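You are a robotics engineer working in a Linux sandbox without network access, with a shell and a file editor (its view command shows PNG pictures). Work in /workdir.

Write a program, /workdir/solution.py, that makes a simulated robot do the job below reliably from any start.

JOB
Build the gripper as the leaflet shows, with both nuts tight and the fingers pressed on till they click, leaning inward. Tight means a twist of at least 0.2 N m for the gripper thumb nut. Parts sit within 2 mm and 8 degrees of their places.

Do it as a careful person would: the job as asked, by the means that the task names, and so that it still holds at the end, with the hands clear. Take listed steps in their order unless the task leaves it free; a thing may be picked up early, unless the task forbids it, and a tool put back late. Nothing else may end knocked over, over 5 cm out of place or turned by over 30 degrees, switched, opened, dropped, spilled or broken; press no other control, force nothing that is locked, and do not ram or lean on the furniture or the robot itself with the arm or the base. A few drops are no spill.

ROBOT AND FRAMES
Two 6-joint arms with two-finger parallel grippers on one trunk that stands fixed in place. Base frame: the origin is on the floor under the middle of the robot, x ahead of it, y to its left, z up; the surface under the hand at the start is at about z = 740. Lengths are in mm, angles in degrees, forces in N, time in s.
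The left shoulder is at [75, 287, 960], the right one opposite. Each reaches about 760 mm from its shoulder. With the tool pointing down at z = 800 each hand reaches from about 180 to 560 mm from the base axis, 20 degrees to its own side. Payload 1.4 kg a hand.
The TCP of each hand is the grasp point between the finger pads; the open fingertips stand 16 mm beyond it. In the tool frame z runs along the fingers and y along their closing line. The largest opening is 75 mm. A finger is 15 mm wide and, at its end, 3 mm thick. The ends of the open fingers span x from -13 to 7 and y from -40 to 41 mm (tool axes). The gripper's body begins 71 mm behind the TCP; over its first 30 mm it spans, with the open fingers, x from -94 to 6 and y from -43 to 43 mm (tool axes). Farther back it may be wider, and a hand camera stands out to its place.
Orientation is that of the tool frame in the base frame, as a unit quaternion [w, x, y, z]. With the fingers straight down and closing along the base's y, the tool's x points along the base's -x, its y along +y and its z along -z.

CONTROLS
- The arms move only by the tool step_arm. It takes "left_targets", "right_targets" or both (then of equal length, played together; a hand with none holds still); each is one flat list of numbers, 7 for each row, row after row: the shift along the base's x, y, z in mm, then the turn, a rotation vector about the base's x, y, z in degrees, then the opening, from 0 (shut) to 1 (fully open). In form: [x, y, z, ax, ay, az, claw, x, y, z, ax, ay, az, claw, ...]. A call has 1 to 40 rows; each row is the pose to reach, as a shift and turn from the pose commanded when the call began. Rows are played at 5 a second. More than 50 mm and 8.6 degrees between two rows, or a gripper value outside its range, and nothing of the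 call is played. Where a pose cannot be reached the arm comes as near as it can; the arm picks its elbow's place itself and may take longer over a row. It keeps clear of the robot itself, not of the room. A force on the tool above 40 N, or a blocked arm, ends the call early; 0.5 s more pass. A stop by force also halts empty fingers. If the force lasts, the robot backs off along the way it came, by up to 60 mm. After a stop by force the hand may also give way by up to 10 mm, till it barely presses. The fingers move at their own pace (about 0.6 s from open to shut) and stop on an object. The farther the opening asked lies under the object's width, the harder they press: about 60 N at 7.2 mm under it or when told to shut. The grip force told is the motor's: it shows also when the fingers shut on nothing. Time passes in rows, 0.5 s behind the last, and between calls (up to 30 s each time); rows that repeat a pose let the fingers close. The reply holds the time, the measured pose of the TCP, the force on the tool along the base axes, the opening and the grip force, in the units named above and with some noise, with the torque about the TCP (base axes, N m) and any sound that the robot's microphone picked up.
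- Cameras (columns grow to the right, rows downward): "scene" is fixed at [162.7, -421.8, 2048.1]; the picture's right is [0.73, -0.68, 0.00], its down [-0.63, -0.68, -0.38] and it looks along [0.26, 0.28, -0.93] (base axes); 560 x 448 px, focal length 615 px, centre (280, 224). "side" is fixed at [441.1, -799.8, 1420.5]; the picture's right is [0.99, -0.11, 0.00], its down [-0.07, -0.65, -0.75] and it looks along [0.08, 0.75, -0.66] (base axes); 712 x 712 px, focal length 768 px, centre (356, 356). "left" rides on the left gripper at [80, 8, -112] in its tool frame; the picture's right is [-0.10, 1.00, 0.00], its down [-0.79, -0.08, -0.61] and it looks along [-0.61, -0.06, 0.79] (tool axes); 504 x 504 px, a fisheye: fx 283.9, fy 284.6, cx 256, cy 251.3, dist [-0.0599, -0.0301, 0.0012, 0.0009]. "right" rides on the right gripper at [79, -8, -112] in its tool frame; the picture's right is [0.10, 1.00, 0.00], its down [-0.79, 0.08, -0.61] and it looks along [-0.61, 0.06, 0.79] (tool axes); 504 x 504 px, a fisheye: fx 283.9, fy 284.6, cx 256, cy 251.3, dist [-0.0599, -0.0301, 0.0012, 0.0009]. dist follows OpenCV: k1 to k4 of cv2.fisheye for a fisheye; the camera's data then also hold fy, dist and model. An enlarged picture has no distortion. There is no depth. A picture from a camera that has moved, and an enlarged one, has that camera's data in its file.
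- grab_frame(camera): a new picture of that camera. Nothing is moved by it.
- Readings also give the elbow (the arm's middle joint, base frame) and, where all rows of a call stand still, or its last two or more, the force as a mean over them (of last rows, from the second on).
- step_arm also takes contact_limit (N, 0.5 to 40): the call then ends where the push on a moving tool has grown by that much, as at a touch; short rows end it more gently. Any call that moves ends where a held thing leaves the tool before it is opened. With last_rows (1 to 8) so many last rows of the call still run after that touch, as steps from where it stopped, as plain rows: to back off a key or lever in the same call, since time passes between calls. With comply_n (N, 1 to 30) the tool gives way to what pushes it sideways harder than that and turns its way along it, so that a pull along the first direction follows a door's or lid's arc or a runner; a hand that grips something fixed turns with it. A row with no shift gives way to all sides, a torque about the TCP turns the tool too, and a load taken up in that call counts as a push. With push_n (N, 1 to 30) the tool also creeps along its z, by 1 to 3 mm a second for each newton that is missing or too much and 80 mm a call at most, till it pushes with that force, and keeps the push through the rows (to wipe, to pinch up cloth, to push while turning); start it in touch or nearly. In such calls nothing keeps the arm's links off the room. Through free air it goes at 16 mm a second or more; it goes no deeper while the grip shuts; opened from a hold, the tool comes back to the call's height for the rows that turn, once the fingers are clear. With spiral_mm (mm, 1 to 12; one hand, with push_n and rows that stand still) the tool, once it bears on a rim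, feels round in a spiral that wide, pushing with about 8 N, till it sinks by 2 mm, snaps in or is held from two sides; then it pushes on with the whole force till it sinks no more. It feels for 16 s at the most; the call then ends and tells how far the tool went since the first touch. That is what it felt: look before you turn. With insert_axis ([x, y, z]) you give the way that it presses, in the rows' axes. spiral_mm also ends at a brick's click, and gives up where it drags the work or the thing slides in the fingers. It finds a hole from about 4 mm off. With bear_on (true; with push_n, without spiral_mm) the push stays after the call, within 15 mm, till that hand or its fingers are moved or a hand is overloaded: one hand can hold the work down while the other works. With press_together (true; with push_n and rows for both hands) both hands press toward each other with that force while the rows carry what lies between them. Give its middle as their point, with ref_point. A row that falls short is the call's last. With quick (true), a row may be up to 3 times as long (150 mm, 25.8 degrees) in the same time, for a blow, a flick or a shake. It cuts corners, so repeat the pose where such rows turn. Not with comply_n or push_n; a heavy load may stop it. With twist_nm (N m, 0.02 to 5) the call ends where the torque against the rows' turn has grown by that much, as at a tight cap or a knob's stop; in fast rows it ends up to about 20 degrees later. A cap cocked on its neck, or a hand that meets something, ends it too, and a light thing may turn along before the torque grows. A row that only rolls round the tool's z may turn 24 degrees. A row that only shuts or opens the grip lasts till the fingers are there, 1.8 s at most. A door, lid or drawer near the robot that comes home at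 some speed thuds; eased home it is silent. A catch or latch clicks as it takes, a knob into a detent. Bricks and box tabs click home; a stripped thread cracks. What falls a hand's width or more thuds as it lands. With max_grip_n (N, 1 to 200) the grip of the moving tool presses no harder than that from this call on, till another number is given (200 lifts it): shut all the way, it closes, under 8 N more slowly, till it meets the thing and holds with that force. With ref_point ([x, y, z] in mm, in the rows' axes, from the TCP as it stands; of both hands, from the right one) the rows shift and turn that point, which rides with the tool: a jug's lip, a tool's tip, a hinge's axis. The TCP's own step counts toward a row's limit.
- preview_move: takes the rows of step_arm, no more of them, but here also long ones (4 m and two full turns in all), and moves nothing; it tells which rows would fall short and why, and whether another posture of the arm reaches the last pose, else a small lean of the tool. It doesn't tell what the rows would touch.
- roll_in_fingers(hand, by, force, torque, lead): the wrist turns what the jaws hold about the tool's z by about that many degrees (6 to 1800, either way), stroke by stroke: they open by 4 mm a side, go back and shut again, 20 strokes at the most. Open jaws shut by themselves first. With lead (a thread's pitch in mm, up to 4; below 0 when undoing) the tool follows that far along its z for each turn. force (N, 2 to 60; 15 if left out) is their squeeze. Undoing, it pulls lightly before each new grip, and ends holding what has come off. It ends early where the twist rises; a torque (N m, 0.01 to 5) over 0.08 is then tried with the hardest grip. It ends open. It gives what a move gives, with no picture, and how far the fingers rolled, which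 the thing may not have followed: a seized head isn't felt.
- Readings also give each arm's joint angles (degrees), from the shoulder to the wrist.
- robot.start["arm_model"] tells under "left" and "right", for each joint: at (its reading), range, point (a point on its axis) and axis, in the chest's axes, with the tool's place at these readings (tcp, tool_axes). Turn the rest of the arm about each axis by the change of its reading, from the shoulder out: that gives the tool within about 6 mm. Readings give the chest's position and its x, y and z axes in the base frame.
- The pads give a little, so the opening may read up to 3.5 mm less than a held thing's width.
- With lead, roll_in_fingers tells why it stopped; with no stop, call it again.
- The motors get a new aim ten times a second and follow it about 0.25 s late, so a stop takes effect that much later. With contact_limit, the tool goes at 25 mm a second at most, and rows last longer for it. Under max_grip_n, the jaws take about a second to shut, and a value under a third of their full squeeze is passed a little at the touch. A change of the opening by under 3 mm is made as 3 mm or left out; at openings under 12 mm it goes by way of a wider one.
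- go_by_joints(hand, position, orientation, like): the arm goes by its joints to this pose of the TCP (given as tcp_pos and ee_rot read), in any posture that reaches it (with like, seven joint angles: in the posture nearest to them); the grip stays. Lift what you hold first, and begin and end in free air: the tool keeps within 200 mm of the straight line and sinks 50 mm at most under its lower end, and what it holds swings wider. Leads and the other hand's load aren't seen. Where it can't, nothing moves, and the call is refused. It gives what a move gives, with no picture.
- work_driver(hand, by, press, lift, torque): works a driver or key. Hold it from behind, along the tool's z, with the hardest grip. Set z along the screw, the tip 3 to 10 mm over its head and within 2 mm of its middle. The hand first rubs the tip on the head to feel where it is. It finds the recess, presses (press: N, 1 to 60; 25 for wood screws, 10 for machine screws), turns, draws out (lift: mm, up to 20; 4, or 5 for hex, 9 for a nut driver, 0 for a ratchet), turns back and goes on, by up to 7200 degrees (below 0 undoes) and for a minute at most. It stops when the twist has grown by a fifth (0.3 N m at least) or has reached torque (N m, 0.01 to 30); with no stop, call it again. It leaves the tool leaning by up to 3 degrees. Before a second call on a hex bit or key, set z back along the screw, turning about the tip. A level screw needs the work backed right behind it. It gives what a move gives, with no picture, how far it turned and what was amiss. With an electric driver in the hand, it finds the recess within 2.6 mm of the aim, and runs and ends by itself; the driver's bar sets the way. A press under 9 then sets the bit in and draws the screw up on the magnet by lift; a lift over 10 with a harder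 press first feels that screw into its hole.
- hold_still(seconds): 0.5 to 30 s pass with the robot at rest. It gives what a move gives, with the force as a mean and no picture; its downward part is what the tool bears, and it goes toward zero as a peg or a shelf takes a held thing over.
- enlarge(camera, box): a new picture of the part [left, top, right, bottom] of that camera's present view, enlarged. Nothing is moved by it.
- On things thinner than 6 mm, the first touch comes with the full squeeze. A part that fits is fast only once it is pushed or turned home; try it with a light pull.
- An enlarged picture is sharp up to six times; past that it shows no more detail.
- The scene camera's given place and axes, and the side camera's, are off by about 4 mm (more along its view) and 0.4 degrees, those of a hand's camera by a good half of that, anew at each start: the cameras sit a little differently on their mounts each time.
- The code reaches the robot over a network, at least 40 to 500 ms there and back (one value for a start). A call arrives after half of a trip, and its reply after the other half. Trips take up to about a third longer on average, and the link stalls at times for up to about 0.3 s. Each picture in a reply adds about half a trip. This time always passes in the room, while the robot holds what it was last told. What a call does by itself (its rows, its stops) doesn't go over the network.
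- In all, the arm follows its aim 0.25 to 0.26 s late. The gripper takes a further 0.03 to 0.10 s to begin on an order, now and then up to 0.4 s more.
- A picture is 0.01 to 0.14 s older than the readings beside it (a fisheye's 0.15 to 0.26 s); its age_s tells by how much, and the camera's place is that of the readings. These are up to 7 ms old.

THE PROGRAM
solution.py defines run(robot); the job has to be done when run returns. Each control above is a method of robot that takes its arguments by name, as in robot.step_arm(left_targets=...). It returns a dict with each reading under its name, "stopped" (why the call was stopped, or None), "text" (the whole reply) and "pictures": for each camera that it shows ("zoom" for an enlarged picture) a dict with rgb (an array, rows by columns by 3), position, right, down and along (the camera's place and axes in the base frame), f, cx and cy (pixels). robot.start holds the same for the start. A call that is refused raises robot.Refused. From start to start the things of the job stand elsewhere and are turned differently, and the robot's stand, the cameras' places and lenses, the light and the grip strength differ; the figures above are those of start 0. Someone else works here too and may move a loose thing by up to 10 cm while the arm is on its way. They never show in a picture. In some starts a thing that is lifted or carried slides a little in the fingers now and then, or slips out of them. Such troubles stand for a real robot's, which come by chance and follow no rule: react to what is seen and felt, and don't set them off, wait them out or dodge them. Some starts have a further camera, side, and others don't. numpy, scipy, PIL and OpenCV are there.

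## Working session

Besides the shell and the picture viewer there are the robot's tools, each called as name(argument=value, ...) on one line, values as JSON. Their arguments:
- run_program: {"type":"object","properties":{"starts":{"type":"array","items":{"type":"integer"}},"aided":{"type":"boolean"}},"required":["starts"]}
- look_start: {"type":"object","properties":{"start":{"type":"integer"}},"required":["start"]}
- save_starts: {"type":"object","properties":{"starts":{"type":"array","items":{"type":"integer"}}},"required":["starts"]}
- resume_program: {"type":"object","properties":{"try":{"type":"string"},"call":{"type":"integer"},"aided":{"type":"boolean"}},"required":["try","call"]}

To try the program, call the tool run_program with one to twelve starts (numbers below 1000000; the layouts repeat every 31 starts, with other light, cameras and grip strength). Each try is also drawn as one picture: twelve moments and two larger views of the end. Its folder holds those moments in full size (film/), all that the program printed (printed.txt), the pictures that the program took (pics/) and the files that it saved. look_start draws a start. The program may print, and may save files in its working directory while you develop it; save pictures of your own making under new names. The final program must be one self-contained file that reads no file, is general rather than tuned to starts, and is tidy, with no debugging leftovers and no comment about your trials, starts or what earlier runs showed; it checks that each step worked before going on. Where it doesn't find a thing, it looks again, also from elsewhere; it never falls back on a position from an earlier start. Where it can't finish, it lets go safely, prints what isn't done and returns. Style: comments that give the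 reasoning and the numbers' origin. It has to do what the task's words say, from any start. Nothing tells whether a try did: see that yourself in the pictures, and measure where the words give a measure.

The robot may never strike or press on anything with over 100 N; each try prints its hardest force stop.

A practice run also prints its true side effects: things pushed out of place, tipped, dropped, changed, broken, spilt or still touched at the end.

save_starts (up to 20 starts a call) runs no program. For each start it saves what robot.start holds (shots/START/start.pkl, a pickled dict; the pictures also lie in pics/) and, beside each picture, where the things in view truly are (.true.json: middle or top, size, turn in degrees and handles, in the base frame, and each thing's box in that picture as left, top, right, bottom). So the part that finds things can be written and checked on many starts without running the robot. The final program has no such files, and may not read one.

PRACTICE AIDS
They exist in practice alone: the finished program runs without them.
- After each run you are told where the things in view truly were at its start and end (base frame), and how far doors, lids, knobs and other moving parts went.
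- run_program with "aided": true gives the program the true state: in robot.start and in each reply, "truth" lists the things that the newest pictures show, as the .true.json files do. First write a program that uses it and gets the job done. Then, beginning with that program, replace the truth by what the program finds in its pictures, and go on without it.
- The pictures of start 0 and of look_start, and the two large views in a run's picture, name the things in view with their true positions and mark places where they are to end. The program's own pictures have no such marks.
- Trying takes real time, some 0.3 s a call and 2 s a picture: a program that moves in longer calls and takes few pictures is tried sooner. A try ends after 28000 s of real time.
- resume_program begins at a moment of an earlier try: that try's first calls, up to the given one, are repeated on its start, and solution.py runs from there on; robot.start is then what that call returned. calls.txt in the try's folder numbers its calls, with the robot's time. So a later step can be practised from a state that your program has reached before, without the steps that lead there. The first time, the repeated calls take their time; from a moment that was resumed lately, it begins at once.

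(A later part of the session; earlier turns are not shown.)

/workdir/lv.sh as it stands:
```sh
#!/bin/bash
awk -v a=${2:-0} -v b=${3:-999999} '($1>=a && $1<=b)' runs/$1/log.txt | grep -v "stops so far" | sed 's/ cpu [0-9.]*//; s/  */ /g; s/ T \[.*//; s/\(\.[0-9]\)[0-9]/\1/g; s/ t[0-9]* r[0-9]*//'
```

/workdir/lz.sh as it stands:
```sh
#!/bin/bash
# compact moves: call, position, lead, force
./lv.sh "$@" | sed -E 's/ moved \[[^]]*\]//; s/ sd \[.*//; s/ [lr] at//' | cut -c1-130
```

```bash
cd /workdir; cat src/k_skill.py; cat src/d_parts.py
```

```text
from j_plan import *
# ---------------------------------------------------------------------------------------------
# Skills: look, pick up, put down, fit in
# ---------------------------------------------------------------------------------------------
LEAST_QUALITY = 0.42      # a part that is there gets 0.46 or more, bare ground under 0.3
HARDEST_GRIP = 200
SLIDING = ("slider", "finger", "tip")
PINION_RADIUS = 12.0      # of its pitch circle
# Where an opening may be, in mm from where it is seen: along the camera's view, and across it.
TRIALS = np.array(list(product(np.linspace(-3, 3, 31), repeat=2)))


def in_axes(place, matrix):
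    """A 6 x 6 matrix that is given in the axes of that pose, in the room's axes."""
    axes = carried(pose(turn=place[:3, :3]))
    return axes @ matrix @ axes.T


def corners_of(thing, grow=0.0):
    shape = thing.shape
    return apply(thing.pose, shape.middle + (shape.half + grow) * list(product((-1, 1), repeat=3)))


def doubt_between(scene, arm, thing):
    """One sigma in mm of where the thing is, as the hand's camera sees it."""
    rates = scene.relation(arm.camera, thing)[1][:3]
    return float(np.sqrt(np.linalg.eigvalsh(rates @ scene.belief.cov @ rates.T)[-1]))


def park(scene, arm):
    """Out to its own side, clear of the other arm's work and of the scene camera's view."""
    if norm(gap(arm.pose, arm.parked)[:3]) > 40:
        travel(scene, arm, arm.parked)


def spot(scene, arm, thing, stray=None, least=0.3):
    """Measures a thing that lies loose."""
    margin = min(3 * doubt_between(scene, arm, thing), 40) + (6 if stray is None else 16)
    picture = arm.zoom(corners_of(thing, margin))
    if not scene.measure(arm.camera, [picture], thing, scene.children(thing), stray, least):
        thing.distrust()
        raise NotSeen(f"the {thing.name} isn't where it was")


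def check_grip(scene, arm, thing, picture=None):
    """Measures how the thing lies in the jaws. It can only have slid along the pads."""
    slide = thing.in_own_axes(in_axes(arm.pose, doubts(3, 0.05, 3, 0.3, 6, 0.3)), arm.pose[:3, 3])
    picture = picture or arm.zoom(corners_of(thing, 8))
    if not scene.measure(arm.camera, [picture], thing, stray=slide):
        raise NotSeen(f"the {thing.name} isn't seen in the jaws")


def grip(scene, transfer):
    arm, thing = transfer.arm, transfer.thing
    park(scene, arm.other)

    def tool():
        return thing.pose @ transfer.alike @ transfer.grasp

    opening = best_opening(tool(), transfer.width, scene.obstacles(thing))[0]
    out = way_out(tool())
    beside = corners_of(thing)[:, 2].max() - lowest(tool(), opening)[0]
    travel(scene, arm, within_reach(arm, shifted(tool(), out * (beside + 22))), opening)
    spot(scene, arm, thing, thing.sliding(6, 8), LEAST_QUALITY)
    # A pitch of the tool lowers one jaw, the more so the wider they are apart.
    margin, give = (opening - transfer.width) / 2, min(3, 70 / transfer.width)
    for height in (beside + 5, 6)[:1 + (beside > 12)]:
        arm.approach(tool(), height, margin / 4, out, give)
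        spot(scene, arm, thing)
    arm.approach(tool(), 3, 0.7, out, give)
    if arm.lower(tool(), 11, way=out, give=give):
        is_short = arm.miss(tool(), out)[0] > 1.5
        arm.ease()
        if is_short:
            thing.distrust()
            raise Trouble(f"the jaws didn't get down beside the {thing.name}")
    arm.settle()
    arm.shut(thing.kind.force)
    # The pads square the thing up and centre it; of a lean they may take out any share.
    held = thing.pose @ transfer.alike
    tool_now = arm.pose
    pinch, axis = apply(held, transfer.pinch), held[:3, :3] @ transfer.axis
    axis = axis * np.sign(axis @ tool_now[:3, 1])
    squaring = np.degrees(np.cross(axis, tool_now[:3, 1])) @ tool_now[:3, :3]
    lean = abs(squaring[0])
    if not -4.5 < arm.width - transfer.width < 2 + 0.4 * lean:
        thing.distrust()
        raise Trouble(f"the jaws shut to {arm.width:.1f} mm on the {thing.name}")
    held = turned(held, tool_now[:3, :3] @ (squaring * [0.5, 0, 1]), pinch)
    held = shifted(held, tool_now[:3, 1] * ((tool_now[:3, 3] - pinch) @ tool_now[:3, 1]))
    to_thing = carried(pose(pinch - held[:3, 3], tool_now[:3, :3]))
    thing.hand_over(arm, held, to_thing @ np.diag([1, 0, 1, 0.3, 1, 0]) @ np.linalg.inv(to_thing),
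                    to_thing @ doubts(0.25, 0.15, 0.25, 0.4 + lean / 2, 1.0, 0.4) @ to_thing.T)
    arm.held_width, arm.load, arm.point = arm.width, thing.kind.mass, thing.local[:3, 3]


def lift(scene, arm, thing):
    """Straight up till it is free, also of the body's studs."""
    for _ in range(4):
        rise(arm, 30)
        check_grip(scene, arm, thing)
        if thing is scene.body or clearance([(thing.shape, thing.pose)], [(scene.body.shape, scene.body.pose)]) > 4:
            break


def rise(arm, by):
    start = arm.pose
    out = way_out(start)
    # A rising tool is drawn some 3 mm toward the shoulder, so the first steps are steered.
    for height in (4, 10, 18):
        if height < by:
            tool = shifted(start, out * height)
            arm.nudge(tool, arm.miss(tool, out)[0], out, give=1)
    arm.glide(within_reach(arm, shifted(start, out * by)))


def let_go(arm, opening, height):
    arm.open(opening)
    rise(arm, height)


def release(scene, arm, thing, parent, place, kept, doubt):
    """Lets go of the thing, which comes to rest at that place, and rises clear of it."""
    opening = best_opening(arm.pose, arm.held_width + 1, scene.obstacles(thing))[0]
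    beside = corners_of(thing)[:, 2].max() - lowest(arm.pose, opening)[0]
    thing.hand_over(parent, place, kept, doubt)
    let_go(arm, opening, beside + 20)


def resting(thing, place, floor):
    """The pose in which a thing that is let go at this place comes to lie."""
    kind = thing.kind
    ups = np.vstack([(rest @ kind.alike)[:, 2, :3] for rest in kind.rests])
    up = place[:3, :3] @ ups[(ups @ place[2, :3]).argmax()]
    corners = apply(place, thing.shape.corners)
    foot = corners[corners[:, 2] < corners[:, 2].min() + 0.5].mean(0)
    place = turned(place, unit(np.cross(up, Z)) * angle_between(up, Z), foot)
    return shifted(place, Z * (floor - apply(place, thing.shape.corners)[:, 2].min()))


def set_down(scene, arm, thing, place):
    """On the mat."""
    def tool():
        held = place @ inv(thing.local)
        under = min(apply(place, thing.shape.corners)[:, 2].min(), lowest(held, arm.width + 8)[0] - 1)
        return shifted(held, Z * (MAT_Z - under))

    travel(scene, arm, shifted(tool(), Z * 25), pace=0.8)
    check_grip(scene, arm, thing)
    arm.approach(tool(), 6, 1.5)
    if not arm.lower(shifted(tool(), 1.5 * Z), 9, play=1):
        arm.lower(shifted(tool(), -6 * Z), 4.5, play=1)
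    arm.ease()
    lies = resting(thing, thing.pose, MAT_Z)
    release(scene, arm, thing, None, lies, np.diag([1, 1, 0, 0, 0, 1]), doubts(1, 1, 0.05, 0.05, 0.05, 2))
    spot(scene, arm, thing, thing.sliding(5, 10), LEAST_QUALITY)


def put_aside(scene, arm, thing):
    """On a free spot of the mat, by feel alone: it may not lie in the jaws as it is thought to."""
    lift_by = top_of_body(scene) + 15 - corners_of(thing)[:, 2].min()
    if thing is not scene.body and norm((thing.pose - scene.body.pose)[:2, 3]) < 170 and lift_by > 0:
        rise(arm, lift_by)
    here = arm.pose
    under = here[2, 3] - min(apply(thing.pose, thing.shape.corners)[:, 2].min(), lowest(here, arm.width + 8)[0])
    tools = np.array([level(*spot, MAT_Z + under, yaw) @ pose(turn=here[:3, :3])
                      for spot in free_spots(scene, thing) for yaw in range(-180, 180, 20)])
    costs = (arm.strain(tools) + 100 * grazes(scene, thing, tools)
             + [norm(gap(here, tool) * [1, 1, 0, 2, 2, 2]) / 100 for tool in tools])
    tool = tools[costs.argmin()]
    travel(scene, arm, shifted(tool, Z * 35), pace=0.8)
    arm.lower(shifted(tool, -5 * Z), 8, 3, 1.5)
    arm.ease()


def top_of_body(scene):
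    return max(corners_of(t)[:, 2].max() for t in (scene.body, *scene.children(scene.body)))


def survey_body(scene, arm):
    """Measures all that is built so far, and then each part that can still move."""
    body = scene.body
    parts = scene.children(body)
    picture = arm.zoom(np.vstack([apply(t.pose, t.shape.corners) for t in (body, *parts)]))
    if not scene.measure(arm.camera, [picture], body, parts, body.sliding(5, 5), LEAST_QUALITY, loose=0.05):
        body.lose()
        raise NotSeen("the body isn't where it was")
    is_open = all(part.name != "cover" for part in parts)
    for part in parts:
        if part.name in SLIDING or part.name == "pinion" and is_open:
            # A slider that lies bare in its guide gets a quality of 0.57 or more.
            fit = scene.measure(arm.camera, [picture], part, stray=running(scene, part, 2),
                                least=0.5 if is_open else 0.3, loose=0.05)
            if not fit and is_open and part.name == "slider" and fit.count > 150:
                part.lose()
                raise NotSeen("a slider has left its guide")


def running(scene, part, mm):
    """The doubt of a built-in part when the sliders may have run along their guide by so much."""
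    way = np.r_[scene.body.pose[:3, 0] @ part.pose[:3, :3] * (part.name in SLIDING), 0, 0,
                np.degrees(1 / PINION_RADIUS) * (part.name == "pinion")]
    return mm ** 2 * np.outer(way, way)


def sight(scene, arm, thing, seat, mouth):
    """Measures the held thing and its mate in one picture. mouth is where they meet."""
    body, mate = scene.body, seat.mate
    points = np.vstack([corners_of(thing, 4), mouth + 26 * np.array(list(product((-1, 1), repeat=3)))])
    picture = arm.zoom(points)
    check_grip(scene, arm, thing, picture)
    if thing.name == "frame":
        # It hides all of the body but its near end and the stud's top, which shows through the hole.
        ends = [apply(body.pose, [[side * STUD_X, 0, 88], [side * 76, 0, 8]]) for side in (1, -1)]
        picture = arm.zoom(min(ends, key=lambda end: norm(end - arm.camera.pose[:3, 3])))
        scene.measure(arm.camera, [picture], thing)
    scene.measure(arm.camera, [picture], body, scene.children(body), loose=0.1 * (mate is not body))
    if mate is not body:
        mate.blur(running(scene, mate, 0.3))
        scene.measure(arm.camera, [picture], mate)
    if thing.name == "slider":
        pinion = seat.built("pinion")
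        scene.measure(arm.camera, [picture], pinion, stray=running(scene, pinion, 0.7))


def line_up(scene, arm, thing, seat):
    """Brings the held thing just over its mate."""
    def tool(height):
        return shifted(seat.pose @ inv(thing.local), Z * height)

    # From beside the seat the held thing hides little, and two lines of sight give the height.
    entry, aside = seat.entry, unit(tool(0)[:3, 1] * [1, 1, 0])
    aside = min((aside, -aside), key=lambda way: arm.strain(shifted(tool(entry + 30), 55 * way)))
    over = max(top_of_body(scene) - seat.pose[2, 3], entry) + 24
    travel(scene, arm, within_reach(arm, shifted(tool(over), 55 * aside)), pace=0.8)
    survey_body(scene, arm)
    check_grip(scene, arm, thing)
    arm.glide(tool(over))
    for height, within in ((16, 1.5), (7, 0.8)):
        arm.approach(tool(entry - 2), height, within)
        sight(scene, arm, thing, seat, seat.pose[:3, 3] + Z * entry)
    arm.approach(tool(entry - 2), 4.5, 0.5)


def height_after_touch(scene, arm, thing, seat):
    """Looks how far the held thing is over its seat. A touch may have shifted it and the body."""
    thing.blur(thing.in_own_axes(in_axes(arm.pose, doubts(0.4, 0.05, 0.8, 0.3, 1.5, 0.3)), arm.pose[:3, 3]))
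    scene.body.blur(scene.body.sliding(0.3, 0.3))
    sight(scene, arm, thing, seat, thing.pose[:3, 3])
    note("touched", thing.name, gap(seat.pose, thing.pose))
    return seat.miss(thing)[2]


def sink(arm, by):
    """Down by so much, or as far as a light push takes it, where the mate guides the held thing."""
    inside = shifted(arm.pose, -Z * by)
    if not arm.lower(shifted(inside, 2 * Z), 10, 3.5, 0.5, give=0):
        arm.lower(shifted(inside, -4 * Z), 5, play=0.5, give=0)


def slip_in(scene, arm, thing, seat, free):
    """Lowers the lined-up thing with a light push till it is deep enough; the push stays. Where it
    catches it is wiggled. A part that bears on another can't be steered, so if that is no use it is
    lifted a little and tried where the opening is then likeliest."""
    view = thing.pose[:3, 3] - arm.camera.pose[:3, 3]
    axes = unit(np.array([view * [1, 1, 0], np.cross(Z, view)]))
    height, expected, odds = seat.entry, np.zeros(2), np.ones(len(TRIALS))
    for number in range(6):
        trial = TRIALS[np.argmax(odds * np.exp(-0.5 * np.sum(((TRIALS - expected) / [1.1, 0.7]) ** 2, 1)))]
        place = turned(seat.pose, Z * 0.5 * (number > 2) * (-1) ** number, seat.pose[:3, 3])
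        tool = shifted(place @ inv(thing.local), trial @ axes + Z * height)
        if number:
            arm.relax(free)
            arm.back_off(tool, 2.5)
            arm.approach(tool, 2, 0.4, give=1.5)
        is_in = not arm.lower(shifted(tool, -min(3.5, height) * Z), 6.5, give=1.5)
        for wiggles in range(3):
            if is_in:
                sink(arm, seat.miss(thing)[2])
            height = height_after_touch(scene, arm, thing, seat)
            # A loose fit that jams in the jaws near its end drops home once it is let go.
            may_drop = not seat.push and seat.guides(thing) and height < min(10, seat.entry - 6)
            if height < seat.enough or may_drop and number + wiggles:
                return True
            miss = seat.miss(thing)
            sunk = arm.wiggle()
            note("wiggled", thing.name, sunk, seat.miss(thing))
            is_in = sunk > 2
            if not is_in:
                break
        odds *= 1 - 0.8 * np.exp(-np.sum((TRIALS - axes @ miss) ** 2, 1) / 0.6)
        # If it seems to bear on its mate too low, it is nearer to the camera than it seems.
        if -3 < height - seat.entry < 2:
            expected[0] = 0.7 * (height - seat.entry + 0.4) * (view @ axes[0]) / view[2]
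    return False


def fit_in(scene, arm, thing, seat):
    """Tells the lead of the joints' aim at which the hand bears on nothing."""
    for _ in range(3):
        if not seat.guides(thing):
            line_up(scene, arm, thing, seat)
        free = arm.lead
        if slip_in(scene, arm, thing, seat, free):
            return free
        arm.relax(free)
        rise(arm, seat.entry + 20 - seat.miss(thing)[2])
    raise Trouble(f"the {thing.name} doesn't go in")


def press_home(arm, most, has_clicked):
    """Pushes harder and harder, keeping the tool upright, till it clicks or most N are reached."""
    start = arm.pose
    arm.shut(HARDEST_GRIP)
    for _ in range(25):
        was_home = has_clicked()
        arm.nudge(start, 4)
        note("press", arm.force[2], gap(start, arm.pose), arm.width)
        if was_home or arm.force[2] > most:
            break


def note(*words):
    pass
from c_view import *
# ---------------------------------------------------------------------------------------------
# The kit. Sizes in mm, measured by fitting these shapes to enlarged pictures of the parts.
# Each frame has z up as the part is built in, with its origin in the part's underside.
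# ---------------------------------------------------------------------------------------------
STUD_X = 66.0
TOOTH_PITCH = np.pi * 1.5      # module 1.5: the pinion has 16 teeth and is 27 mm across


def plate(height, holes):
    """The guide frame and the cover share the body's outline and its two stud holes."""
    for_studs = [cylinder(x, 0, 8.8, 0, height) for x in (-STUD_X, STUD_X)]
    return Shape([box(-76, 76, -29, 29, 0, height, 4, 0.3)], holes + for_studs, pitch=3)


def slider():
    """Its origin lies under the post; the rack runs toward -x."""
    teeth = [Prism([[x - 1.7, 13.87], [x - 0.5, 10.5], [x + 0.5, 10.5], [x + 1.7, 13.87]], 0, 10)
             for x in -9.55 - TOOTH_PITCH * np.arange(9)]
    return Shape([box(-7, 7, -8, 13.87, 0, 10), box(-51, 7, 13.87, 22, 0, 10),
                  box(-6.6, 6.6, -7, 7, 10, 17.8, 0.8, 0.8),
                  box(-5.4, 5.4, -6, 6, 17.8, 30.8, 1, 1)] + teeth, pitch=1.5)


def pinion():
    tooth = [[9.6, -1.55], [13.4, -0.52], [13.4, 0.52], [9.6, 1.55]]
    teeth = [Prism(tooth, 0, 10, frame=level(0, 0, 0, 22.5 * k)) for k in range(16)]
    return Shape([cylinder(0, 0, 20.25, 0, 10)] + teeth, [cylinder(0, 0, 6.3, 0, 10)], pitch=2.5)


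def finger():
    """Its origin lies under the socket; it leans toward -x."""
    on_edge = pose(turn=np.c_[X, Z, -Y])
    bend = [[-9, 20], [9, 20], [-2, 36], [-14, 36], [-14, 30]]
    return Shape([box(-9, 9, -10, 10, 0, 20, 0.4, 0.3), Prism(bend, -10, 10, 0, 0.3, on_edge),
                  box(-11, -5, -7, 7, 36, 57, 1, 1)], [box(-5.8, 5.8, -6.4, 6.4, 0, 14)],
                 [box(-9, 9, -10, 10, 14.1, 14.11)], pitch=1.5)


def tip():
    """Its wide faces are ribbed, and on its narrow ones a groove runs under its top."""
    lines = [box(-6.55, 6.55, -8, 8, z, z + 3) for z in (4.7, 10.7, 16.7)] + [box(-5, 5, -10.5, 10.5, 22.1, 22.2)]
    return Shape([box(-6.55, 6.55, -10.5, 10.5, 0, 26, 1.6, 1.6)], [box(-3.3, 3.3, -7.3, 7.3, 0, 22)],
                 lines, seam_scale=1.7, pitch=1.5)


SHAPES = {
    "body": Shape([box(-76, 76, -29, 29, 8, 40, 4, 0.3), cylinder(0, 0, 83.8, 0.3, 7.3, 0.8)]
                  + [cylinder(x, 0, *sizes) for x in (-STUD_X, STUD_X)
                     for sizes in ((7.85, 40, 87.3), (5.9, 88.1, 88.3))],
                  [box(-30.4, 10.4, -10.4, 10.4, 16, 40)], pitch=3),
    "servo": Shape([box(-20, 20, -10, 10, 0, 35.7, 1, 1), cylinder(10, 0, 5.8, 35.7, 52, 1.5)],
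                   seams=[box(-20.1, 20.1, -10.1, 10.1, 12.3, 24.2, 1)]),
    "spacer": Shape([cylinder(0, 0, 16, 0, 12, 0.5)], [cylinder(0, 0, 8.8, 0, 12)]),
    "frame": plate(16.5, [box(-41, 41, -22.4, 22.4, 6, 16.5), cylinder(0, 0, 9, 0, 6)]),
    "pinion": pinion(),
    "slider": slider(),
    "cover": plate(5.8, [box(x, x + 29.6, -7.5, 7.5, 0, 5.8) for x in (-41.6, 12)]),
    "nut": Shape([cylinder(0, 0, 25.3, 4, 14), cylinder(0, 0, 14, 0, 4)],
                 [cylinder(0, 0, 9.6, 9, 14)]),
    "finger": finger(),
    "tip": tip(),
    "tray": Shape([box(-120, 120, -125, 125, 0, 12, 10, 1)],
                  [box(-117, 117, -122, 122, 4, 12, 8)], pitch=6),
}

# The robot's hand in its tool frame, measured the same way.
MOST_OPENING = 75.0
JAW_END = 16.0       # the jaws end this far beyond the TCP
PAD_X = -1.0         # the middle of their ends


def jaw(side, sections, **options):
    """Sections are (z, back x, front x, thickness); the pad lies in y = 0."""
    rings = [[[x, side * y, z] for x in (back, front) for y in (0, thick)]
             for z, back, front, thick in sections]
    return Shape([Solid(a + b) for a, b in zip(rings, rings[1:])], **options)


def jaw_stress(points):
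    """Only the short edge at its end tells how far out a jaw is; the pad's front edge hardly shows."""
    x, y, z = points.T
    return np.where(x < 5.3, 1, np.where(z > JAW_END - 0.1, 8, np.abs(y) > 0.1))


JAW_SECTIONS = [(JAW_END, -5.9, 5.4, 2.85), (-11.2, -29.1, 5.55, 7.55), (-50, -51.7, 6.2, 23.1)]
JAWS = {side: jaw(side, JAW_SECTIONS) for side in (-1, 1)}
JAW_OUTLINES = {side: jaw(side, JAW_SECTIONS, pitch=1, stress=jaw_stress) for side in (-1, 1)}
JAW_ROOTS = {side: jaw(side, [(-44, -48, 7, 21), (-58, -94, 7, 25), (-71, -94, 7, 25)], pitch=12)
             for side in (-1, 1)}
PALM = Shape([box(-94, 8, -50, 50, -105, -62), box(-94, -10, -34, 34, -200, -105)], pitch=12)
CAMERA_ARM = Shape([box(70, 104, -24, 24, -137, -102), box(-10, 70, -12, 12, -138, -112)], pitch=12)


def hand_shapes(tool, opening):
    """The hand as a list of (shape, pose)."""
    jaws = [(shapes[side], tool @ pose(Y * side * opening / 2))
            for shapes in (JAWS, JAW_ROOTS) for side in (-1, 1)]
    return jaws + [(PALM, tool), (CAMERA_ARM, tool)]
```

```bash
cd /workdir; ./lz.sh 035_start1014 1268 1385 | grep -v " hyp " | cut -c1-200 | head -150; cat runs/035_start1014/printed.txt | cut -c1-200 | head -40
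```

```text
1268 [477.2 -281.3 899.5] aim+ [0.0 0.0 0.0] lead [1.7 -0.9 6.9] p 0.0 w 75.0 F [0.6 0.5 -2.5]
1269 patch light 45064.0 [442.7 -120.3 744.0]
1269 patch light 154.0 [251.4 -114.4 744.0]
1270 [214.0 -475.7 988.5] aim+ [-272.8 -204.6 81.6] lead [-4.0 1.2 1.5] p 0.0 w 75.0 F [2.2 -1.9 1.7]
1271 m304 tray +0 q 0.7 n 451 d [0.0 0.0 0.0 0.0 0.0 -0.0]
1272 m305 tray +0 q 0.0 n 451 NONE d [0.0 0.0 0.0 0.0 0.0 0.0]
1273 m306 body +10 q 0.6 n 281 d [-0.0 0.0 0.3 -0.0 0.0 0.0]
1274 m307 finger +0 q 0.0 n 269 NONE d [0.0 0.0 0.0 0.0 0.0 0.0]
1275 m308 tip +0 q 0.0 n 68 NONE d [0.0 0.0 0.0 0.0 0.0 0.0]
1276 m309 tip +0 q 0.0 n 68 NONE d [0.0 0.0 0.0 0.0 0.0 0.0]
1278 m310 tray +0 q 0.2 n 362 NONE d [0.0 0.0 0.0 0.0 0.0 0.0]
1280 m311 tray +0 q 0.6 n 489 d [2.8 -11.2 6.2 0.2 0.1 0.1]
1291 patch light 61504.0 [455.1 -158.4 744.0]
1291 patch light 23047.0 [538.6 596.1 744.0]
1291 patch light 19392.0 [271.4 671.4 744.0]
1291 patch light 462.0 [287.2 -58.9 744.0]
1292 patch orange 587.0 [262.8 -135.2 744.0]
1293 patch orange 433.0 [351.3 -122.4 744.0]
1294 m312 tip +0 q 0.6 n 130 d [0.0 0.0 0.0 -0.0 0.0 -0.0]
1294 FOUND tip 1.1 [250.9 -140.4 746.5] [1.0 0.0 -0.0] 36.0
1294 m313 tip +0 q 0.7 n 31 d [2.5 1.7 -0.0 -0.0 -0.0 -0.3]
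1294 FOUND tip 1.3 [354.6 -118.1 740.0] [-0.0 0.0 1.0] 119.8
1300 patch light 101697.0 [450.4 648.4 744.0]
1300 patch light 61119.0 [461.2 -154.1 744.0]
1301 [481.2 -230.4 933.9] aim+ [276.1 258.6 -59.0] lead [2.7 1.8 -3.7] p 0.0 w 75.0 F [-4.8 -1.3 -1.9]
1302 patch light 57332.0 [451.6 -168.1 744.0]
1302 patch light 677.0 [286.6 -169.2 744.0]
1303 patch light 118.0 [246.9 -125.1 744.0]
1303 patch light 75.0 [393.9 -335.2 744.0]
1304 [500.0 -168.7 932.8] aim+ [14.7 62.1 0.4] lead [0.6 0.6 -2.8] p 0.0 w 75.0 F [-6.3 -1.7 -1.7]
1305 patch light 61911.0 [454.9 -155.5 744.0]
1305 patch light 618.0 [287.1 -174.8 744.0]
1306 patch light 121.0 [619.3 -339.7 744.0]
1306 patch light 70.0 [241.1 -137.0 744.0]
1307 [211.8 -473.3 989.3] aim+ [-290.2 -321.6 58.8] lead [-1.1 -1.8 0.9] p 0.0 w 75.0 F [3.9 -1.7 2.0]
1308 [503.1 202.6 932.1] aim+ [240.2 -215.6 -58.9] lead [-2.7 -6.4 -1.3] p 0.0 w 74.5 F [-8.1 0.2 -2.1]
1309 patch light 1630.0 [523.1 543.9 744.0]
1309 patch light 83.0 [398.2 499.8 744.0]
1310 [503.9 370.6 919.2] aim+ [-1.5 178.7 -0.8] lead [-3.4 -0.3 10.1] p 0.0 w 74.5 F [5.3 0.3 0.1]
1311 patch light 36158.0 [397.3 626.1 744.0]
1311 patch light 15806.0 [642.8 613.3 744.0]
1311 patch light 314.0 [377.7 431.4 744.0]
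1311 patch light 218.0 [342.3 473.8 744.0]
1311 patch light 153.0 [314.7 515.4 744.0]
1311 patch light 117.0 [333.5 494.1 744.0]
1311 patch light 99.0 [354.4 460.7 744.0]
1312 [266.5 413.0 986.2] aim+ [-239.0 37.6 60.1] lead [-5.4 -1.1 3.8] p 0.0 w 74.5 F [3.2 0.9 1.3]
1313 [300.8 -171.0 934.3] aim+ [89.9 319.0 -59.6] lead [-0.8 1.9 -3.6] p 0.0 w 75.0 F [0.1 -0.9 1.1]
1314 patch light 55061.0 [445.2 -152.3 744.0]
1314 patch light 110.0 [330.7 -317.1 744.0]
1315 [211.9 -472.4 984.9] aim+ [-89.5 -318.7 58.8] lead [-1.4 -1.6 3.7] p 0.0 w 75.0 F [2.0 0.3 -2.3]
1316 [302.4 22.3 930.5] aim+ [41.8 -401.1 -56.5] lead [-0.9 -7.0 0.2] p 0.0 w 74.5 F [-2.9 3.3 -1.6]
1317 patch light 58854.0 [458.1 -169.3 744.0]
1317 patch light 83.0 [332.2 -99.2 744.0]
1317 patch light 80.0 [362.5 82.4 744.0]
1318 [303.5 191.5 925.6] aim+ [-1.2 179.3 -3.5] lead [-3.9 -0.2 4.1] p 0.0 w 74.5 F [3.2 -2.9 0.5]
1319 patch light 23110.0 [472.5 -90.7 744.0]
1319 patch light 6030.0 [293.0 569.5 744.0]
1320 patch light 79.0 [363.1 14.1 744.0]
1321 [301.9 373.6 925.3] aim+ [-1.1 183.9 -0.2] lead [-1.8 -0.5 5.2] p 0.0 w 74.5 F [1.0 -0.6 0.0]
1322 patch light 36231.0 [295.9 660.6 744.0]
1322 patch light 9130.0 [535.3 578.1 744.0]
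1324 STOP stopped in row 38 (left hand): the force on the tool passed its limit at 40 N (the readings are from after the stop); th
1324 [241.3 555.7 1319.2] aim+ [-60.3 175.5 395.5] lead [0.0 0.0 0.0] p 0.0 w 74.5 F [-0.2 -1.2 0.9]
1324 TROUBLE the left arm was stopped: stopped in row 38 (left hand): the force on the tool passed its limit at 40 N (the readings
1324 CHECKPOINT 1324 trouble
1325 [241.3 555.7 1319.2] aim+ [0.0 0.0 0.0] lead [0.0 0.0 0.0] p 0.0 w 74.5 F [0.6 0.5 -0.3]
1326 [239.6 554.9 1323.0] aim+ [-4.6 -2.0 8.0] lead [-3.0 -1.1 4.0] p 0.0 w 74.5 F [-0.7 0.0 -4.4]
1327 [230.2 550.9 1333.6] aim+ [-3.0 -3.5 5.3] lead [1.2 -0.2 -0.1] p 0.0 w 74.5 F [-2.0 1.0 -6.2]
1328 [230.2 551.1 1333.8] aim+ [0.0 0.0 0.0] lead [0.8 -0.1 -0.3] p 0.0 w 74.5 F [-0.9 0.4 0.3]
1333 [264.2 411.9 993.0] aim+ [30.2 -133.2 -349.2] lead [-2.6 -0.6 -2.7] p 0.0 w 74.5 F [1.1 -0.4 0.9]
1334 m314 tray +0 q 0.7 n 451 d [0.0 0.0 0.0 0.0 0.0 -0.0]
1335 m315 tray +0 q 0.7 n 451 d [-4.5 2.0 0.0 0.0 0.0 -0.3]
1336 m316 body +10 q 0.6 n 281 d [0.0 -0.0 0.2 -0.0 0.0 -0.0]
1337 m317 tip +0 q 0.6 n 130 d [-0.0 0.0 0.0 -0.0 0.0 0.0]
1338 m318 tip +0 q 0.7 n 31 d [0.0 0.1 -0.0 -0.0 -0.0 0.2]
1349 patch light 61493.0 [455.7 -157.9 744.0]
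1349 patch light 22795.0 [538.1 596.2 744.0]
1349 patch light 18645.0 [267.6 670.0 744.0]
1349 patch light 476.0 [287.7 -59.5 744.0]
1356 patch light 100978.0 [451.0 650.8 744.0]
1356 patch light 60999.0 [455.7 -151.3 744.0]
1357 [485.5 -230.3 928.8] aim+ [275.2 258.6 -57.4] lead [-0.7 1.1 2.1] p 0.0 w 75.0 F [-5.6 -0.9 -1.5]
1358 patch light 56819.0 [452.2 -170.4 744.0]
1358 patch light 662.0 [287.0 -170.5 744.0]
1360 [503.1 -166.7 931.6] aim+ [13.8 64.3 -0.4] lead [-2.4 0.2 -1.8] p 0.0 w 75.0 F [-6.5 -2.2 -1.8]
1361 patch light 61778.0 [455.8 -155.8 744.0]
1361 patch light 607.0 [287.6 -175.7 744.0]
1362 patch light 89.0 [415.4 -340.0 744.0]
1362 patch light 76.0 [409.0 -319.4 744.0]
1363 [213.4 -473.3 987.8] aim+ [-290.2 -323.2 58.7] lead [-2.4 -1.7 2.6] p 0.0 w 75.0 F [3.7 -2.7 1.6]
1364 [500.7 199.1 933.5] aim+ [239.5 -214.7 -60.2] lead [-0.5 -1.7 -3.9] p 0.0 w 74.5 F [-6.5 2.1 -2.3]
1365 patch light 544.0 [517.6 543.2 744.0]
1365 patch light 279.0 [579.0 71.7 744.0]
1365 patch light 87.0 [486.0 71.7 744.0]
1365 patch light 78.0 [456.5 71.7 744.0]
1365 patch light 78.0 [516.5 71.7 744.0]
1366 [500.6 368.5 925.1] aim+ [-1.1 179.3 0.5] lead [-0.1 3.6 4.5] p 0.0 w 74.5 F [4.1 1.7 0.5]
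1367 patch light 34674.0 [394.8 623.1 744.0]
1367 patch light 16565.0 [639.3 612.2 744.0]
1367 patch light 159.0 [377.6 424.4 744.0]
1367 patch light 80.0 [303.7 524.0 744.0]
1368 [264.8 411.5 989.8] aim+ [-238.8 36.2 59.9] lead [-3.7 0.4 0.1] p 0.0 w 74.5 F [3.9 0.0 0.3]
1369 [302.6 -167.4 931.2] aim+ [90.0 320.3 -59.6] lead [-2.6 -0.1 -0.6] p 0.0 w 75.0 F [0.1 -0.7 1.0]
1370 patch light 54761.0 [445.0 -151.9 744.0]
1370 patch light 114.0 [355.2 -347.8 744.0]
1370 patch light 71.0 [328.9 -56.0 744.0]
1371 [213.5 -472.6 980.9] aim+ [-89.9 -320.0 58.8] lead [-3.0 -1.3 7.8] p 0.0 w 75.0 F [1.4 0.2 -1.7]
1372 [300.3 21.6 933.0] aim+ [41.2 -399.6 -56.6] lead [1.2 -4.7 -2.3] p 0.0 w 74.5 F [-3.5 3.6 -0.5]
1373 patch light 58667.0 [457.5 -168.4 744.0]
1373 patch light 114.0 [609.5 71.7 744.0]
1373 patch light 82.0 [332.7 -97.7 744.0]
1373 patch light 79.0 [362.3 83.1 744.0]
1374 [298.7 191.9 928.2] aim+ [-1.0 179.2 -3.4] lead [0.9 0.9 1.5] p 0.0 w 74.5 F [3.3 -1.6 0.6]
1375 patch light 22747.0 [470.6 -89.8 744.0]
1375 patch light 5338.0 [288.7 569.0 744.0]
1376 patch light 680.0 [522.5 69.8 744.0]
1376 patch light 79.0 [364.4 15.0 744.0]
1377 [296.6 373.2 928.6] aim+ [-0.9 184.0 -0.3] lead [3.4 1.5 1.4] p 0.0 w 74.5 F [-1.8 -1.3 -2.2]
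1378 patch light 34973.0 [291.5 660.7 744.0]
1378 patch light 9480.0 [524.7 578.2 744.0]
1380 STOP stopped in row 40 (left hand): the force on the tool passed its limit at 40 N (the readings are from after the stop); th
1380 [260.7 558.9 1296.5] aim+ [-40.4 178.0 372.9] lead [0.0 0.0 0.0] p 0.0 w 74.5 F [-0.1 -3.0 0.4]
1380 TROUBLE the left arm was stopped: stopped in row 40 (left hand): the force on the tool passed its limit at 40 N (the readings
1380 CHECKPOINT 1380 trouble
1381 [260.6 558.9 1296.5] aim+ [0.0 0.0 0.0] lead [0.0 0.0 -0.0] p 0.0 w 74.5 F [-0.5 -2.1 0.5]
1382 [260.1 558.9 1297.1] aim+ [-3.6 -1.9 8.5] lead [-3.4 -1.8 8.0] p 0.0 w 74.5 F [2.7 -2.1 2.8]
1383 [256.7 557.5 1312.2] aim+ [-0.2 -0.1 9.0] lead [-1.8 -0.2 2.8] p 0.0 w 74.5 F [-3.1 -0.5 -8.0]
1384 [256.8 557.5 1312.2] aim+ [0.0 0.0 0.0] lead [-1.6 -0.5 2.8] p 0.0 w 74.5 F [-3.6 -0.5 -4.9]
the pinion isn't where it was
it slipped out of the fingers
the finger isn't where it was
the left arm was stopped: stopped in row 38 (left hand): the force on the tool passed its limit at 40 N (the readings are from after the stop); the commanded pose is now the measured one
the left arm was stopped: stopped in row 40 (left hand): the force on the tool passed its limit at 40 N (the readings are from after the stop); the commanded pose is now the measured one
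  (the left arm was stopped: stopped in row 8 (left hand): the force on the tool passed its limit at 40 N (the readings are from after the stop); the commanded pose is now the measured one)
the left arm was stopped: stopped in row 8 (left hand): the force on the tool passed its limit at 43 N (the readings are from after the stop); the commanded pose is now the measured one
  (the left arm doesn't reach there)
the left arm was stopped: stopped in row 40 (left hand): the force on the tool passed its limit at 40 N (the readings are from after the stop); the commanded pose is now the measured one
  (the left arm was stopped: stopped in row 8 (left hand): the force on the tool passed its limit at 40 N (the readings are from after the stop); the commanded pose is now the measured one)
the left arm was stopped: stopped in row 9 (left hand): the force on the tool passed its limit at 47 N (the readings are from after the stop); the commanded pose is now the measured one
  (the left arm was stopped: stopped in row 11 (left hand): the force on the tool passed its limit at 40 N (the readings are from after the stop); the commanded pose is now the measured one)
  (the left arm doesn't reach there)
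Not done: finger 1, finger 2, tip 1, tip 2, centring the sliders
calls 1456 real 2146 cpu 110
```

```bash
cd /workdir; cat src/b_shape.py | sed -n 60,193p; cat src/i_scene.py
```

```text
            for z, up in ((self.z0, -Z), (self.z1, Z)):
                rows += edge_rows(a + trim + Z * z, b - trim + Z * z, n, up, pitch, self.fillet)
            if not self.is_round:
                rows += edge_rows(a + low, a + high, sides[i - 1], n, pitch, self.corner)
        if self.is_round:
            middle = ring.mean(0)
            radius = sides[0] @ (ring[0] - middle)
            for side in (-1, 1):
                rows += edge_rows(middle + low, middle + high, X, X, pitch, radius, side)
        rows = np.array(rows)
        rows[:, :3] = apply(self.frame, rows[:, :3])
        rows[:, 3:12] = (rows[:, 3:12].reshape(-1, 3) @ self.frame[:3, :3].T).reshape(-1, 9)
        return rows


def box(x0, x1, y0, y1, z0, z1, corner=0.0, fillet=0.0, frame=np.eye(4)):
    return Prism([[x0, y0], [x1, y0], [x1, y1], [x0, y1]], z0, z1, corner, fillet, frame)


def cylinder(x, y, diameter, z0, z1, fillet=0.0):
    count = int(np.clip(2 * diameter, 16, 40))
    angles = np.arange(count) * 2 * np.pi / count
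    radius = diameter / 2 / np.cos(np.pi / count)
    outline = np.c_[x + radius * np.cos(angles), y + radius * np.sin(angles)]
    return Prism(outline, z0, z1, 0.0, fillet, is_round=True)


class Shape:
    """seams are prisms whose level edges show as lines on a flat face, where that has at least
    seam_scale pixels to the mm. stress tells how many times each point of an edge is to count in a fit."""

    def __init__(self, solids, holes=(), seams=(), seam_scale=0.0, pitch=2.0, stress=lambda points: 1):
        self.solids, self.holes = list(solids), list(holes)
        self.corners = np.vstack([s.corners for s in self.solids])
        self.middle = (self.corners.min(0) + self.corners.max(0)) / 2
        self.half = np.ptp(self.corners, axis=0) / 2
        self.radius = np.linalg.norm(self.corners - self.middle, axis=1).max()
        rows = np.vstack([p.edges(pitch) for p in self.solids + self.holes])
        of_hole = np.arange(len(rows)) >= sum(len(p.edges(pitch)) for p in self.solids)
        # Round a true edge, matter fills clearly more or clearly less than half of a small circle.
        angles = np.radians(np.arange(2.5, 360, 5))
        across = np.cross(rows[:, 3:6], rows[:, 6:9])
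        probes = rows[:, None, :3] + 0.2 * (np.cos(angles)[:, None] * rows[:, None, 6:9]
                                            + np.sin(angles)[:, None] * across[:, None])
        filled = self.contains(probes).mean(1)
        is_outline = rows[:, 13] != 0
        keep = np.where(is_outline, ~of_hole, (np.abs(filled - 0.5) > 0.04) & (filled % 1 > 0))
        sharp = ~is_outline & (of_hole | (filled > 0.5))
        rows[sharp, 12] = 0
        rows = np.c_[rows, sharp, 0 * sharp][keep]
        for seam in seams:
            lines = seam.edges(pitch)
            lines = lines[np.abs(lines[:, 9:12] @ seam.frame[:3, 2]) > 0.9]
            rows = np.vstack([rows, np.c_[lines, np.tile([1, seam_scale], (len(lines), 1))]])
        rows = np.repeat(rows, stress(rows[:, :3]), 0)
        self.points, self.tangents, self.n1, self.n2 = np.split(rows[:, :12], 4, 1)
        self.radii, self.side, self.sharp, self.least_scale = rows[:, 12], rows[:, 13], rows[:, 14] > 0, rows[:, 15]
        self.skin = self.points[self.side == 0]
        # A hole's walls are those of its faces that have matter behind them.
        self.walls = []
        for hole in self.holes:
            middle = hole.corners.mean(0)
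            behind = middle + hole.normals * (hole.offsets - hole.normals @ middle + 0.2)[:, None]
            self.walls.append(self.contains(behind))

    def contains(self, points):
        inside = np.any([s.depth(points) > 0 for s in self.solids], 0)
        for hole in self.holes:
            inside &= hole.depth(points) < 0
        return inside

    def distance(self, points):
        """How far points lie outside, at least; negative inside."""
        outside = np.min([-s.depth(points) for s in self.solids], 0)
        for hole, is_wall in zip(self.holes, self.walls):
            outside = np.maximum(outside, np.min(hole.offsets[is_wall] - points @ hole.normals[is_wall].T, -1))
        return outside

    def hides(self, eye, points, grow=-0.3):
        """Which of the points can't be seen from the eye; both are in the shape's frame."""
        ways = points - eye
        hidden = np.zeros(len(points), bool)
        to_middle = self.middle - eye
        near = np.linalg.norm(np.cross(unit(ways), to_middle), axis=1) < self.radius + grow + 1
        if not near.any():
            return hidden
        ways = ways[near]
        voids = [hole.crossing(eye, ways, 0.3 + max(grow, 0) * ~is_wall)
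                 for hole, is_wall in zip(self.holes, self.walls)]
        for solid in self.solids:
            enter, leave = solid.crossing(eye, ways, grow)
            enter, leave = np.maximum(enter, 0), np.minimum(leave, 1)
            blocked = enter < leave
            for void_enter, void_leave in voids:
                blocked &= (enter < void_enter) | (leave > void_leave)
            hidden[near] |= blocked
        return hidden

    def edge_points(self, eye, focal):
        """Where each edge shows to an eye, where it would if not rounded, and if it can be seen."""
        view = unit(eye - self.points)
        facing1, facing2 = np.sum(view * self.n1, 1), np.sum(view * self.n2, 1)
        grazing = unit(np.cross(self.tangents, view))
        outward = unit(self.n1 + self.n2)
        is_round = self.side != 0
        sign = np.where(is_round, self.side, np.sign(np.sum(grazing * outward, 1)))
        is_outline = is_round | ((facing1 > 0) != (facing2 > 0))
        # A rounded edge is a cylinder: its outline lies where the view grazes it.
        to_axis = outward / np.sum(outward * self.n1, 1, keepdims=True) * ~is_round[:, None]
        way = np.where(is_outline[:, None], grazing * sign[:, None], outward)
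        points = self.points + self.radii[:, None] * (way - to_axis)
        # Within the outline, a well rounded edge shows only as a gleam, whose place shifts.
        faces = is_round | self.sharp | ((np.maximum(facing1, facing2) > 0.02)
                                         & (is_outline | (self.radii < 1.1)))
        faces &= self.least_scale <= np.maximum(facing1, 0) * focal / norm(eye - self.middle)
        return points, np.where(is_round[:, None], points, self.points), faces


def clearance(these, those, enough=10.0):
    """The least gap between two lists of (shape, pose), or enough if it is wider."""
    least = enough
    for a, at_a in these:
        for b, at_b in those:
            b_in_a = inv(at_a) @ at_b
            if norm(apply(b_in_a, b.middle) - a.middle) > a.radius + b.radius + least:
                continue
            for one, other, place in ((a, b, b_in_a), (b, a, inv(b_in_a))):
                points = apply(place, other.skin)
                points = points[np.all(np.abs(points - one.middle) < one.half + least, 1)]
                if len(points):
                    least = min(least, one.distance(points).min())
    return least


from h_grasp import *
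# ---------------------------------------------------------------------------------------------
# The things on the table, and how they are measured with a camera
# ---------------------------------------------------------------------------------------------
KIT = {"body": 1, "servo": 1, "spacer": 2, "frame": 1, "pinion": 1, "slider": 2, "cover": 1, "nut": 2,
       "finger": 2, "tip": 2}
TRAY_FLOOR = 4.0
RIM = Shape([box(-120, 120, -125, 125, 0, 12)], [box(-116, 116, -121, 121, -1, 13)], pitch=4)
# In the right tray the cover lies on two rails, 8 mm over the floor.
RAILS_Y, RAILS_HIGH = 72.0, 8.0
RAILS = Shape([box(x - 3, x + 3, RAILS_Y - 27, RAILS_Y + 27, 4, 4 + RAILS_HIGH) for x in (-50, 50)], pitch=4)
# Room kept free round the leaflet, which leans back 30 degrees behind the trays, and the robot's stand.
KEEP_OUT = [(Shape([Solid([[x, y, z] for x, z in ((688, 740), (900, 740), (900, 1105))
                           for y in (-600, 600)])], pitch=60), np.eye(4)),
            (Shape([box(-100, STAND_X, -600, 600, 700, STAND_Z)], pitch=60), np.eye(4))]
WALL = Shape([box(0, 900, 0, 50, 0, 600)], pitch=60)


class NotSeen(Trouble):
    pass


class Thing(Frame):
    """A part or a tray. Its parent is None (it lies loose), an arm, or the body it is built into."""

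    def __init__(self, belief, name):
        super().__init__(belief, None, np.eye(4), np.eye(6))
        self.name, self.shape, self.kind = name, SHAPES[name], KINDS.get(name)
        self.is_lost = True
        # Blur and shading shift its outline by some 0.2 mm, alike in picture after picture. So it
        # looks nearer or farther than it is by a share, which is an unknown too.
        self.swell_doubt = doubts(0.2 / self.shape.half.mean())
        self.swell = belief.add(self.swell_doubt)

    def hand_over(self, *arguments):
        super().hand_over(*arguments)
        self.belief.fade(self.swell, 0.6, (1 - 0.6 ** 2) * self.swell_doubt)

    def sliding(self, mm, degrees):
        """The doubt of a thing that lies flat: it may be shifted and turned, but not tipped."""
        is_spinning = self.kind and self.kind.is_round and self.name != "pinion"
        axes = carried(pose(turn=self.pose[:3, :3].T))
        doubt = axes @ doubts(mm, mm, 0.05, 0.05, 0.05, degrees) @ axes.T
        return doubt * np.outer(*[[1, 1, 1, 1, 1, 0.001 if is_spinning else 1]] * 2) + 1e-6 * np.eye(6)

    def lay(self, place, mm, degrees):
        self.put(None, place, np.eye(6))
        self.put(None, place, self.sliding(mm, degrees))
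        self.is_lost = False

    def lose(self):
        self.put(None, self.pose, np.eye(6))
        self.is_lost = True

    def distrust(self):
        """A loose thing is to be looked for anew; one that is built in can't have gone far."""
        if self.parent is None:
            self.lose()


class Scene:
    def __init__(self, robot):
        self.robot, self.belief = robot, Belief()
        self.arms = [Arm(robot, hand, self.belief) for hand in ("left", "right")]
        self.arms[0].other, self.arms[1].other = self.arms[::-1]
        self.onlookers = [Onlooker(robot, name, self.belief)
                          for name in ("scene", "side") if name in robot.start["pictures"]]
        self.trays, self.fixtures = [Thing(self.belief, "tray") for _ in range(2)], list(KEEP_OUT)
        self.kit = [Thing(self.belief, name) for name, count in KIT.items() for _ in range(count)]
        self.body, self.seats = self.kit[0], {}

    @property
    def things(self):
        """The parts whose places are known."""
        return [thing for thing in self.kit if not thing.is_lost]

    @property
    def lost(self):
        return [thing for thing in self.kit if thing.is_lost]

    def children(self, parent):
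        return [thing for thing in self.things if thing.parent is parent]

    def shapes_of(self, thing, place):
        """A thing and what is built into it as a list of (shape, pose), were it at that place."""
        return [(thing.shape, place)] + [(t.shape, place @ t.local) for t in self.children(thing)]

    def floor(self, point, name=None):
        """The height of what a loose thing lies on there."""
        if name == "cover" and norm(apply(inv(self.trays[1].pose), point)[:2] - [0, RAILS_Y]) < 30:
            return MAT_Z + TRAY_FLOOR + RAILS_HIGH
        for tray in self.trays:
            if np.all(np.abs(apply(inv(tray.pose), point)[:2]) < tray.shape.half[:2]):
                return MAT_Z + TRAY_FLOOR
        return MAT_Z

    def obstacles(self, *but):
        things = [thing for thing in self.kit if not thing.is_lost or thing is self.body]
        return ([(thing.shape, thing.pose) for thing in things if thing not in but]
                + [(RIM, tray.pose) for tray in self.trays] + [(RAILS, self.trays[1].pose)] + self.fixtures)

    def relation(self, camera, thing):
        """The pose in which the thing's middle seems to lie in the camera's frame, and its rates."""
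        at = thing.pose @ pose(thing.shape.middle)
        where, rates = inv(camera.pose) @ at, thing.rates(at) - camera.rates(at)
        rates[:3, thing.swell] = (where[:3, 3] @ where[:3, :3])[:, None]
        return shifted(where, where[:3, 3] * self.belief.mean[thing.swell]), rates

    def measure(self, camera, pictures, thing, company=(), stray=None, least=0.3, loose=0.0):
        """Fits a thing, with others that keep their places to it within loose mm, and learns from
        that. stray is the doubt of a jump that it may have made. The fit is false if it is poor."""
        where, rates = self.relation(camera, thing)
        to_middle = inv(thing.pose @ pose(thing.shape.middle))
        parts = [(t.shape, to_middle @ t.pose) for t in (thing, *company)]
        screens = [(t.shape, t.pose) for t in self.things if t is not thing and t not in company]
        arm = camera.parent
        if arm:
            # Squeezed pads give, so the jaws then stand wider apart than they read.
            screens += hand_shapes(arm.pose, arm.width + 3 * bool(arm.held_width))[:-1]
        screens = [(shape, where @ to_middle @ place) for shape, place in screens]
        # The shapes are true to about 0.12 mm, which a small thing turns into much doubt about its
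        # distance and its angles.
        error = 0.12 + loose
        size = max(norm(apply(place, shape.middle)) + shape.radius for shape, place in parts)
        view = unit(inv(where)[:3, 3])
        noise = block_diag(error ** 2 * (np.eye(3) + np.outer(view, view) * (norm(where[:3, 3]) / size / 2) ** 2),
                           np.degrees(error / size) ** 2 * np.eye(3))
        doubt = rates @ self.belief.cov @ rates.T + noise
        fit = locate(pictures, where, parts, screens, doubt, np.zeros(3))
        jumped = False
        if stray is not None:
            wider = doubt + rates[:, thing.span] @ stray @ rates[:, thing.span].T
            other = locate(pictures, where, parts, screens, wider, np.zeros(3))
            jumped = other.quality > fit.quality + 0.03 + 3 / max(other.count, 1)
            fit = other if jumped else fit
        fit.is_accepted = fit.quality >= least and fit.count >= 12
        if fit:
            if jumped:
                thing.blur(stray)
            self.belief.learn(lambda: self.relation(camera, thing), noise, fit)
        return fit

    def calibrate_mount(self, arm):
        """Finds how the hand's camera sits, from the ends of the open jaws in its pictures."""
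        ends = Frame(self.belief, arm, pose(JAW_POINT), 1e-9 * np.eye(6))
        ends.shape, ends.swell = Shape([box(-1, 1, -1, 1, -1, 1)]), self.belief.add(doubts(0.001))
        jaws = [(shape, pose(Y * side * arm.width / 2 - JAW_POINT)) for side, shape in JAW_OUTLINES.items()]
        pictures = [arm.zoom(apply(arm.pose, [[0, side * arm.width / 2, z] for z in (0, 20)])) for side in (-1, 1)]
        where, rates = self.relation(arm.camera, ends)
        noise = doubts(0.1, 0.1, 0.15, 0.3, 0.3, 0.3)
        doubt = rates @ self.belief.cov @ rates.T + noise
        # One jaw alone tells little of the distance, so the search begins at several.
        fits = [locate(pictures, shifted(where, mm * unit(where[:3, 3])), jaws, [], doubt, np.zeros(3))
                for mm in (-8, -4, 0, 4, 8)]
        fit = max(fits, key=lambda fit: fit.quality)
        note("MOUNT", arm.hand, [round(f.quality, 2) for f in fits], gap(np.eye(4), inv(where) @ fit.where))
        arm.is_calibrated = fit.quality > 0.62
        if arm.is_calibrated:
            self.belief.learn(lambda: self.relation(arm.camera, ends), noise, fit)


def note(*words):
    pass
```

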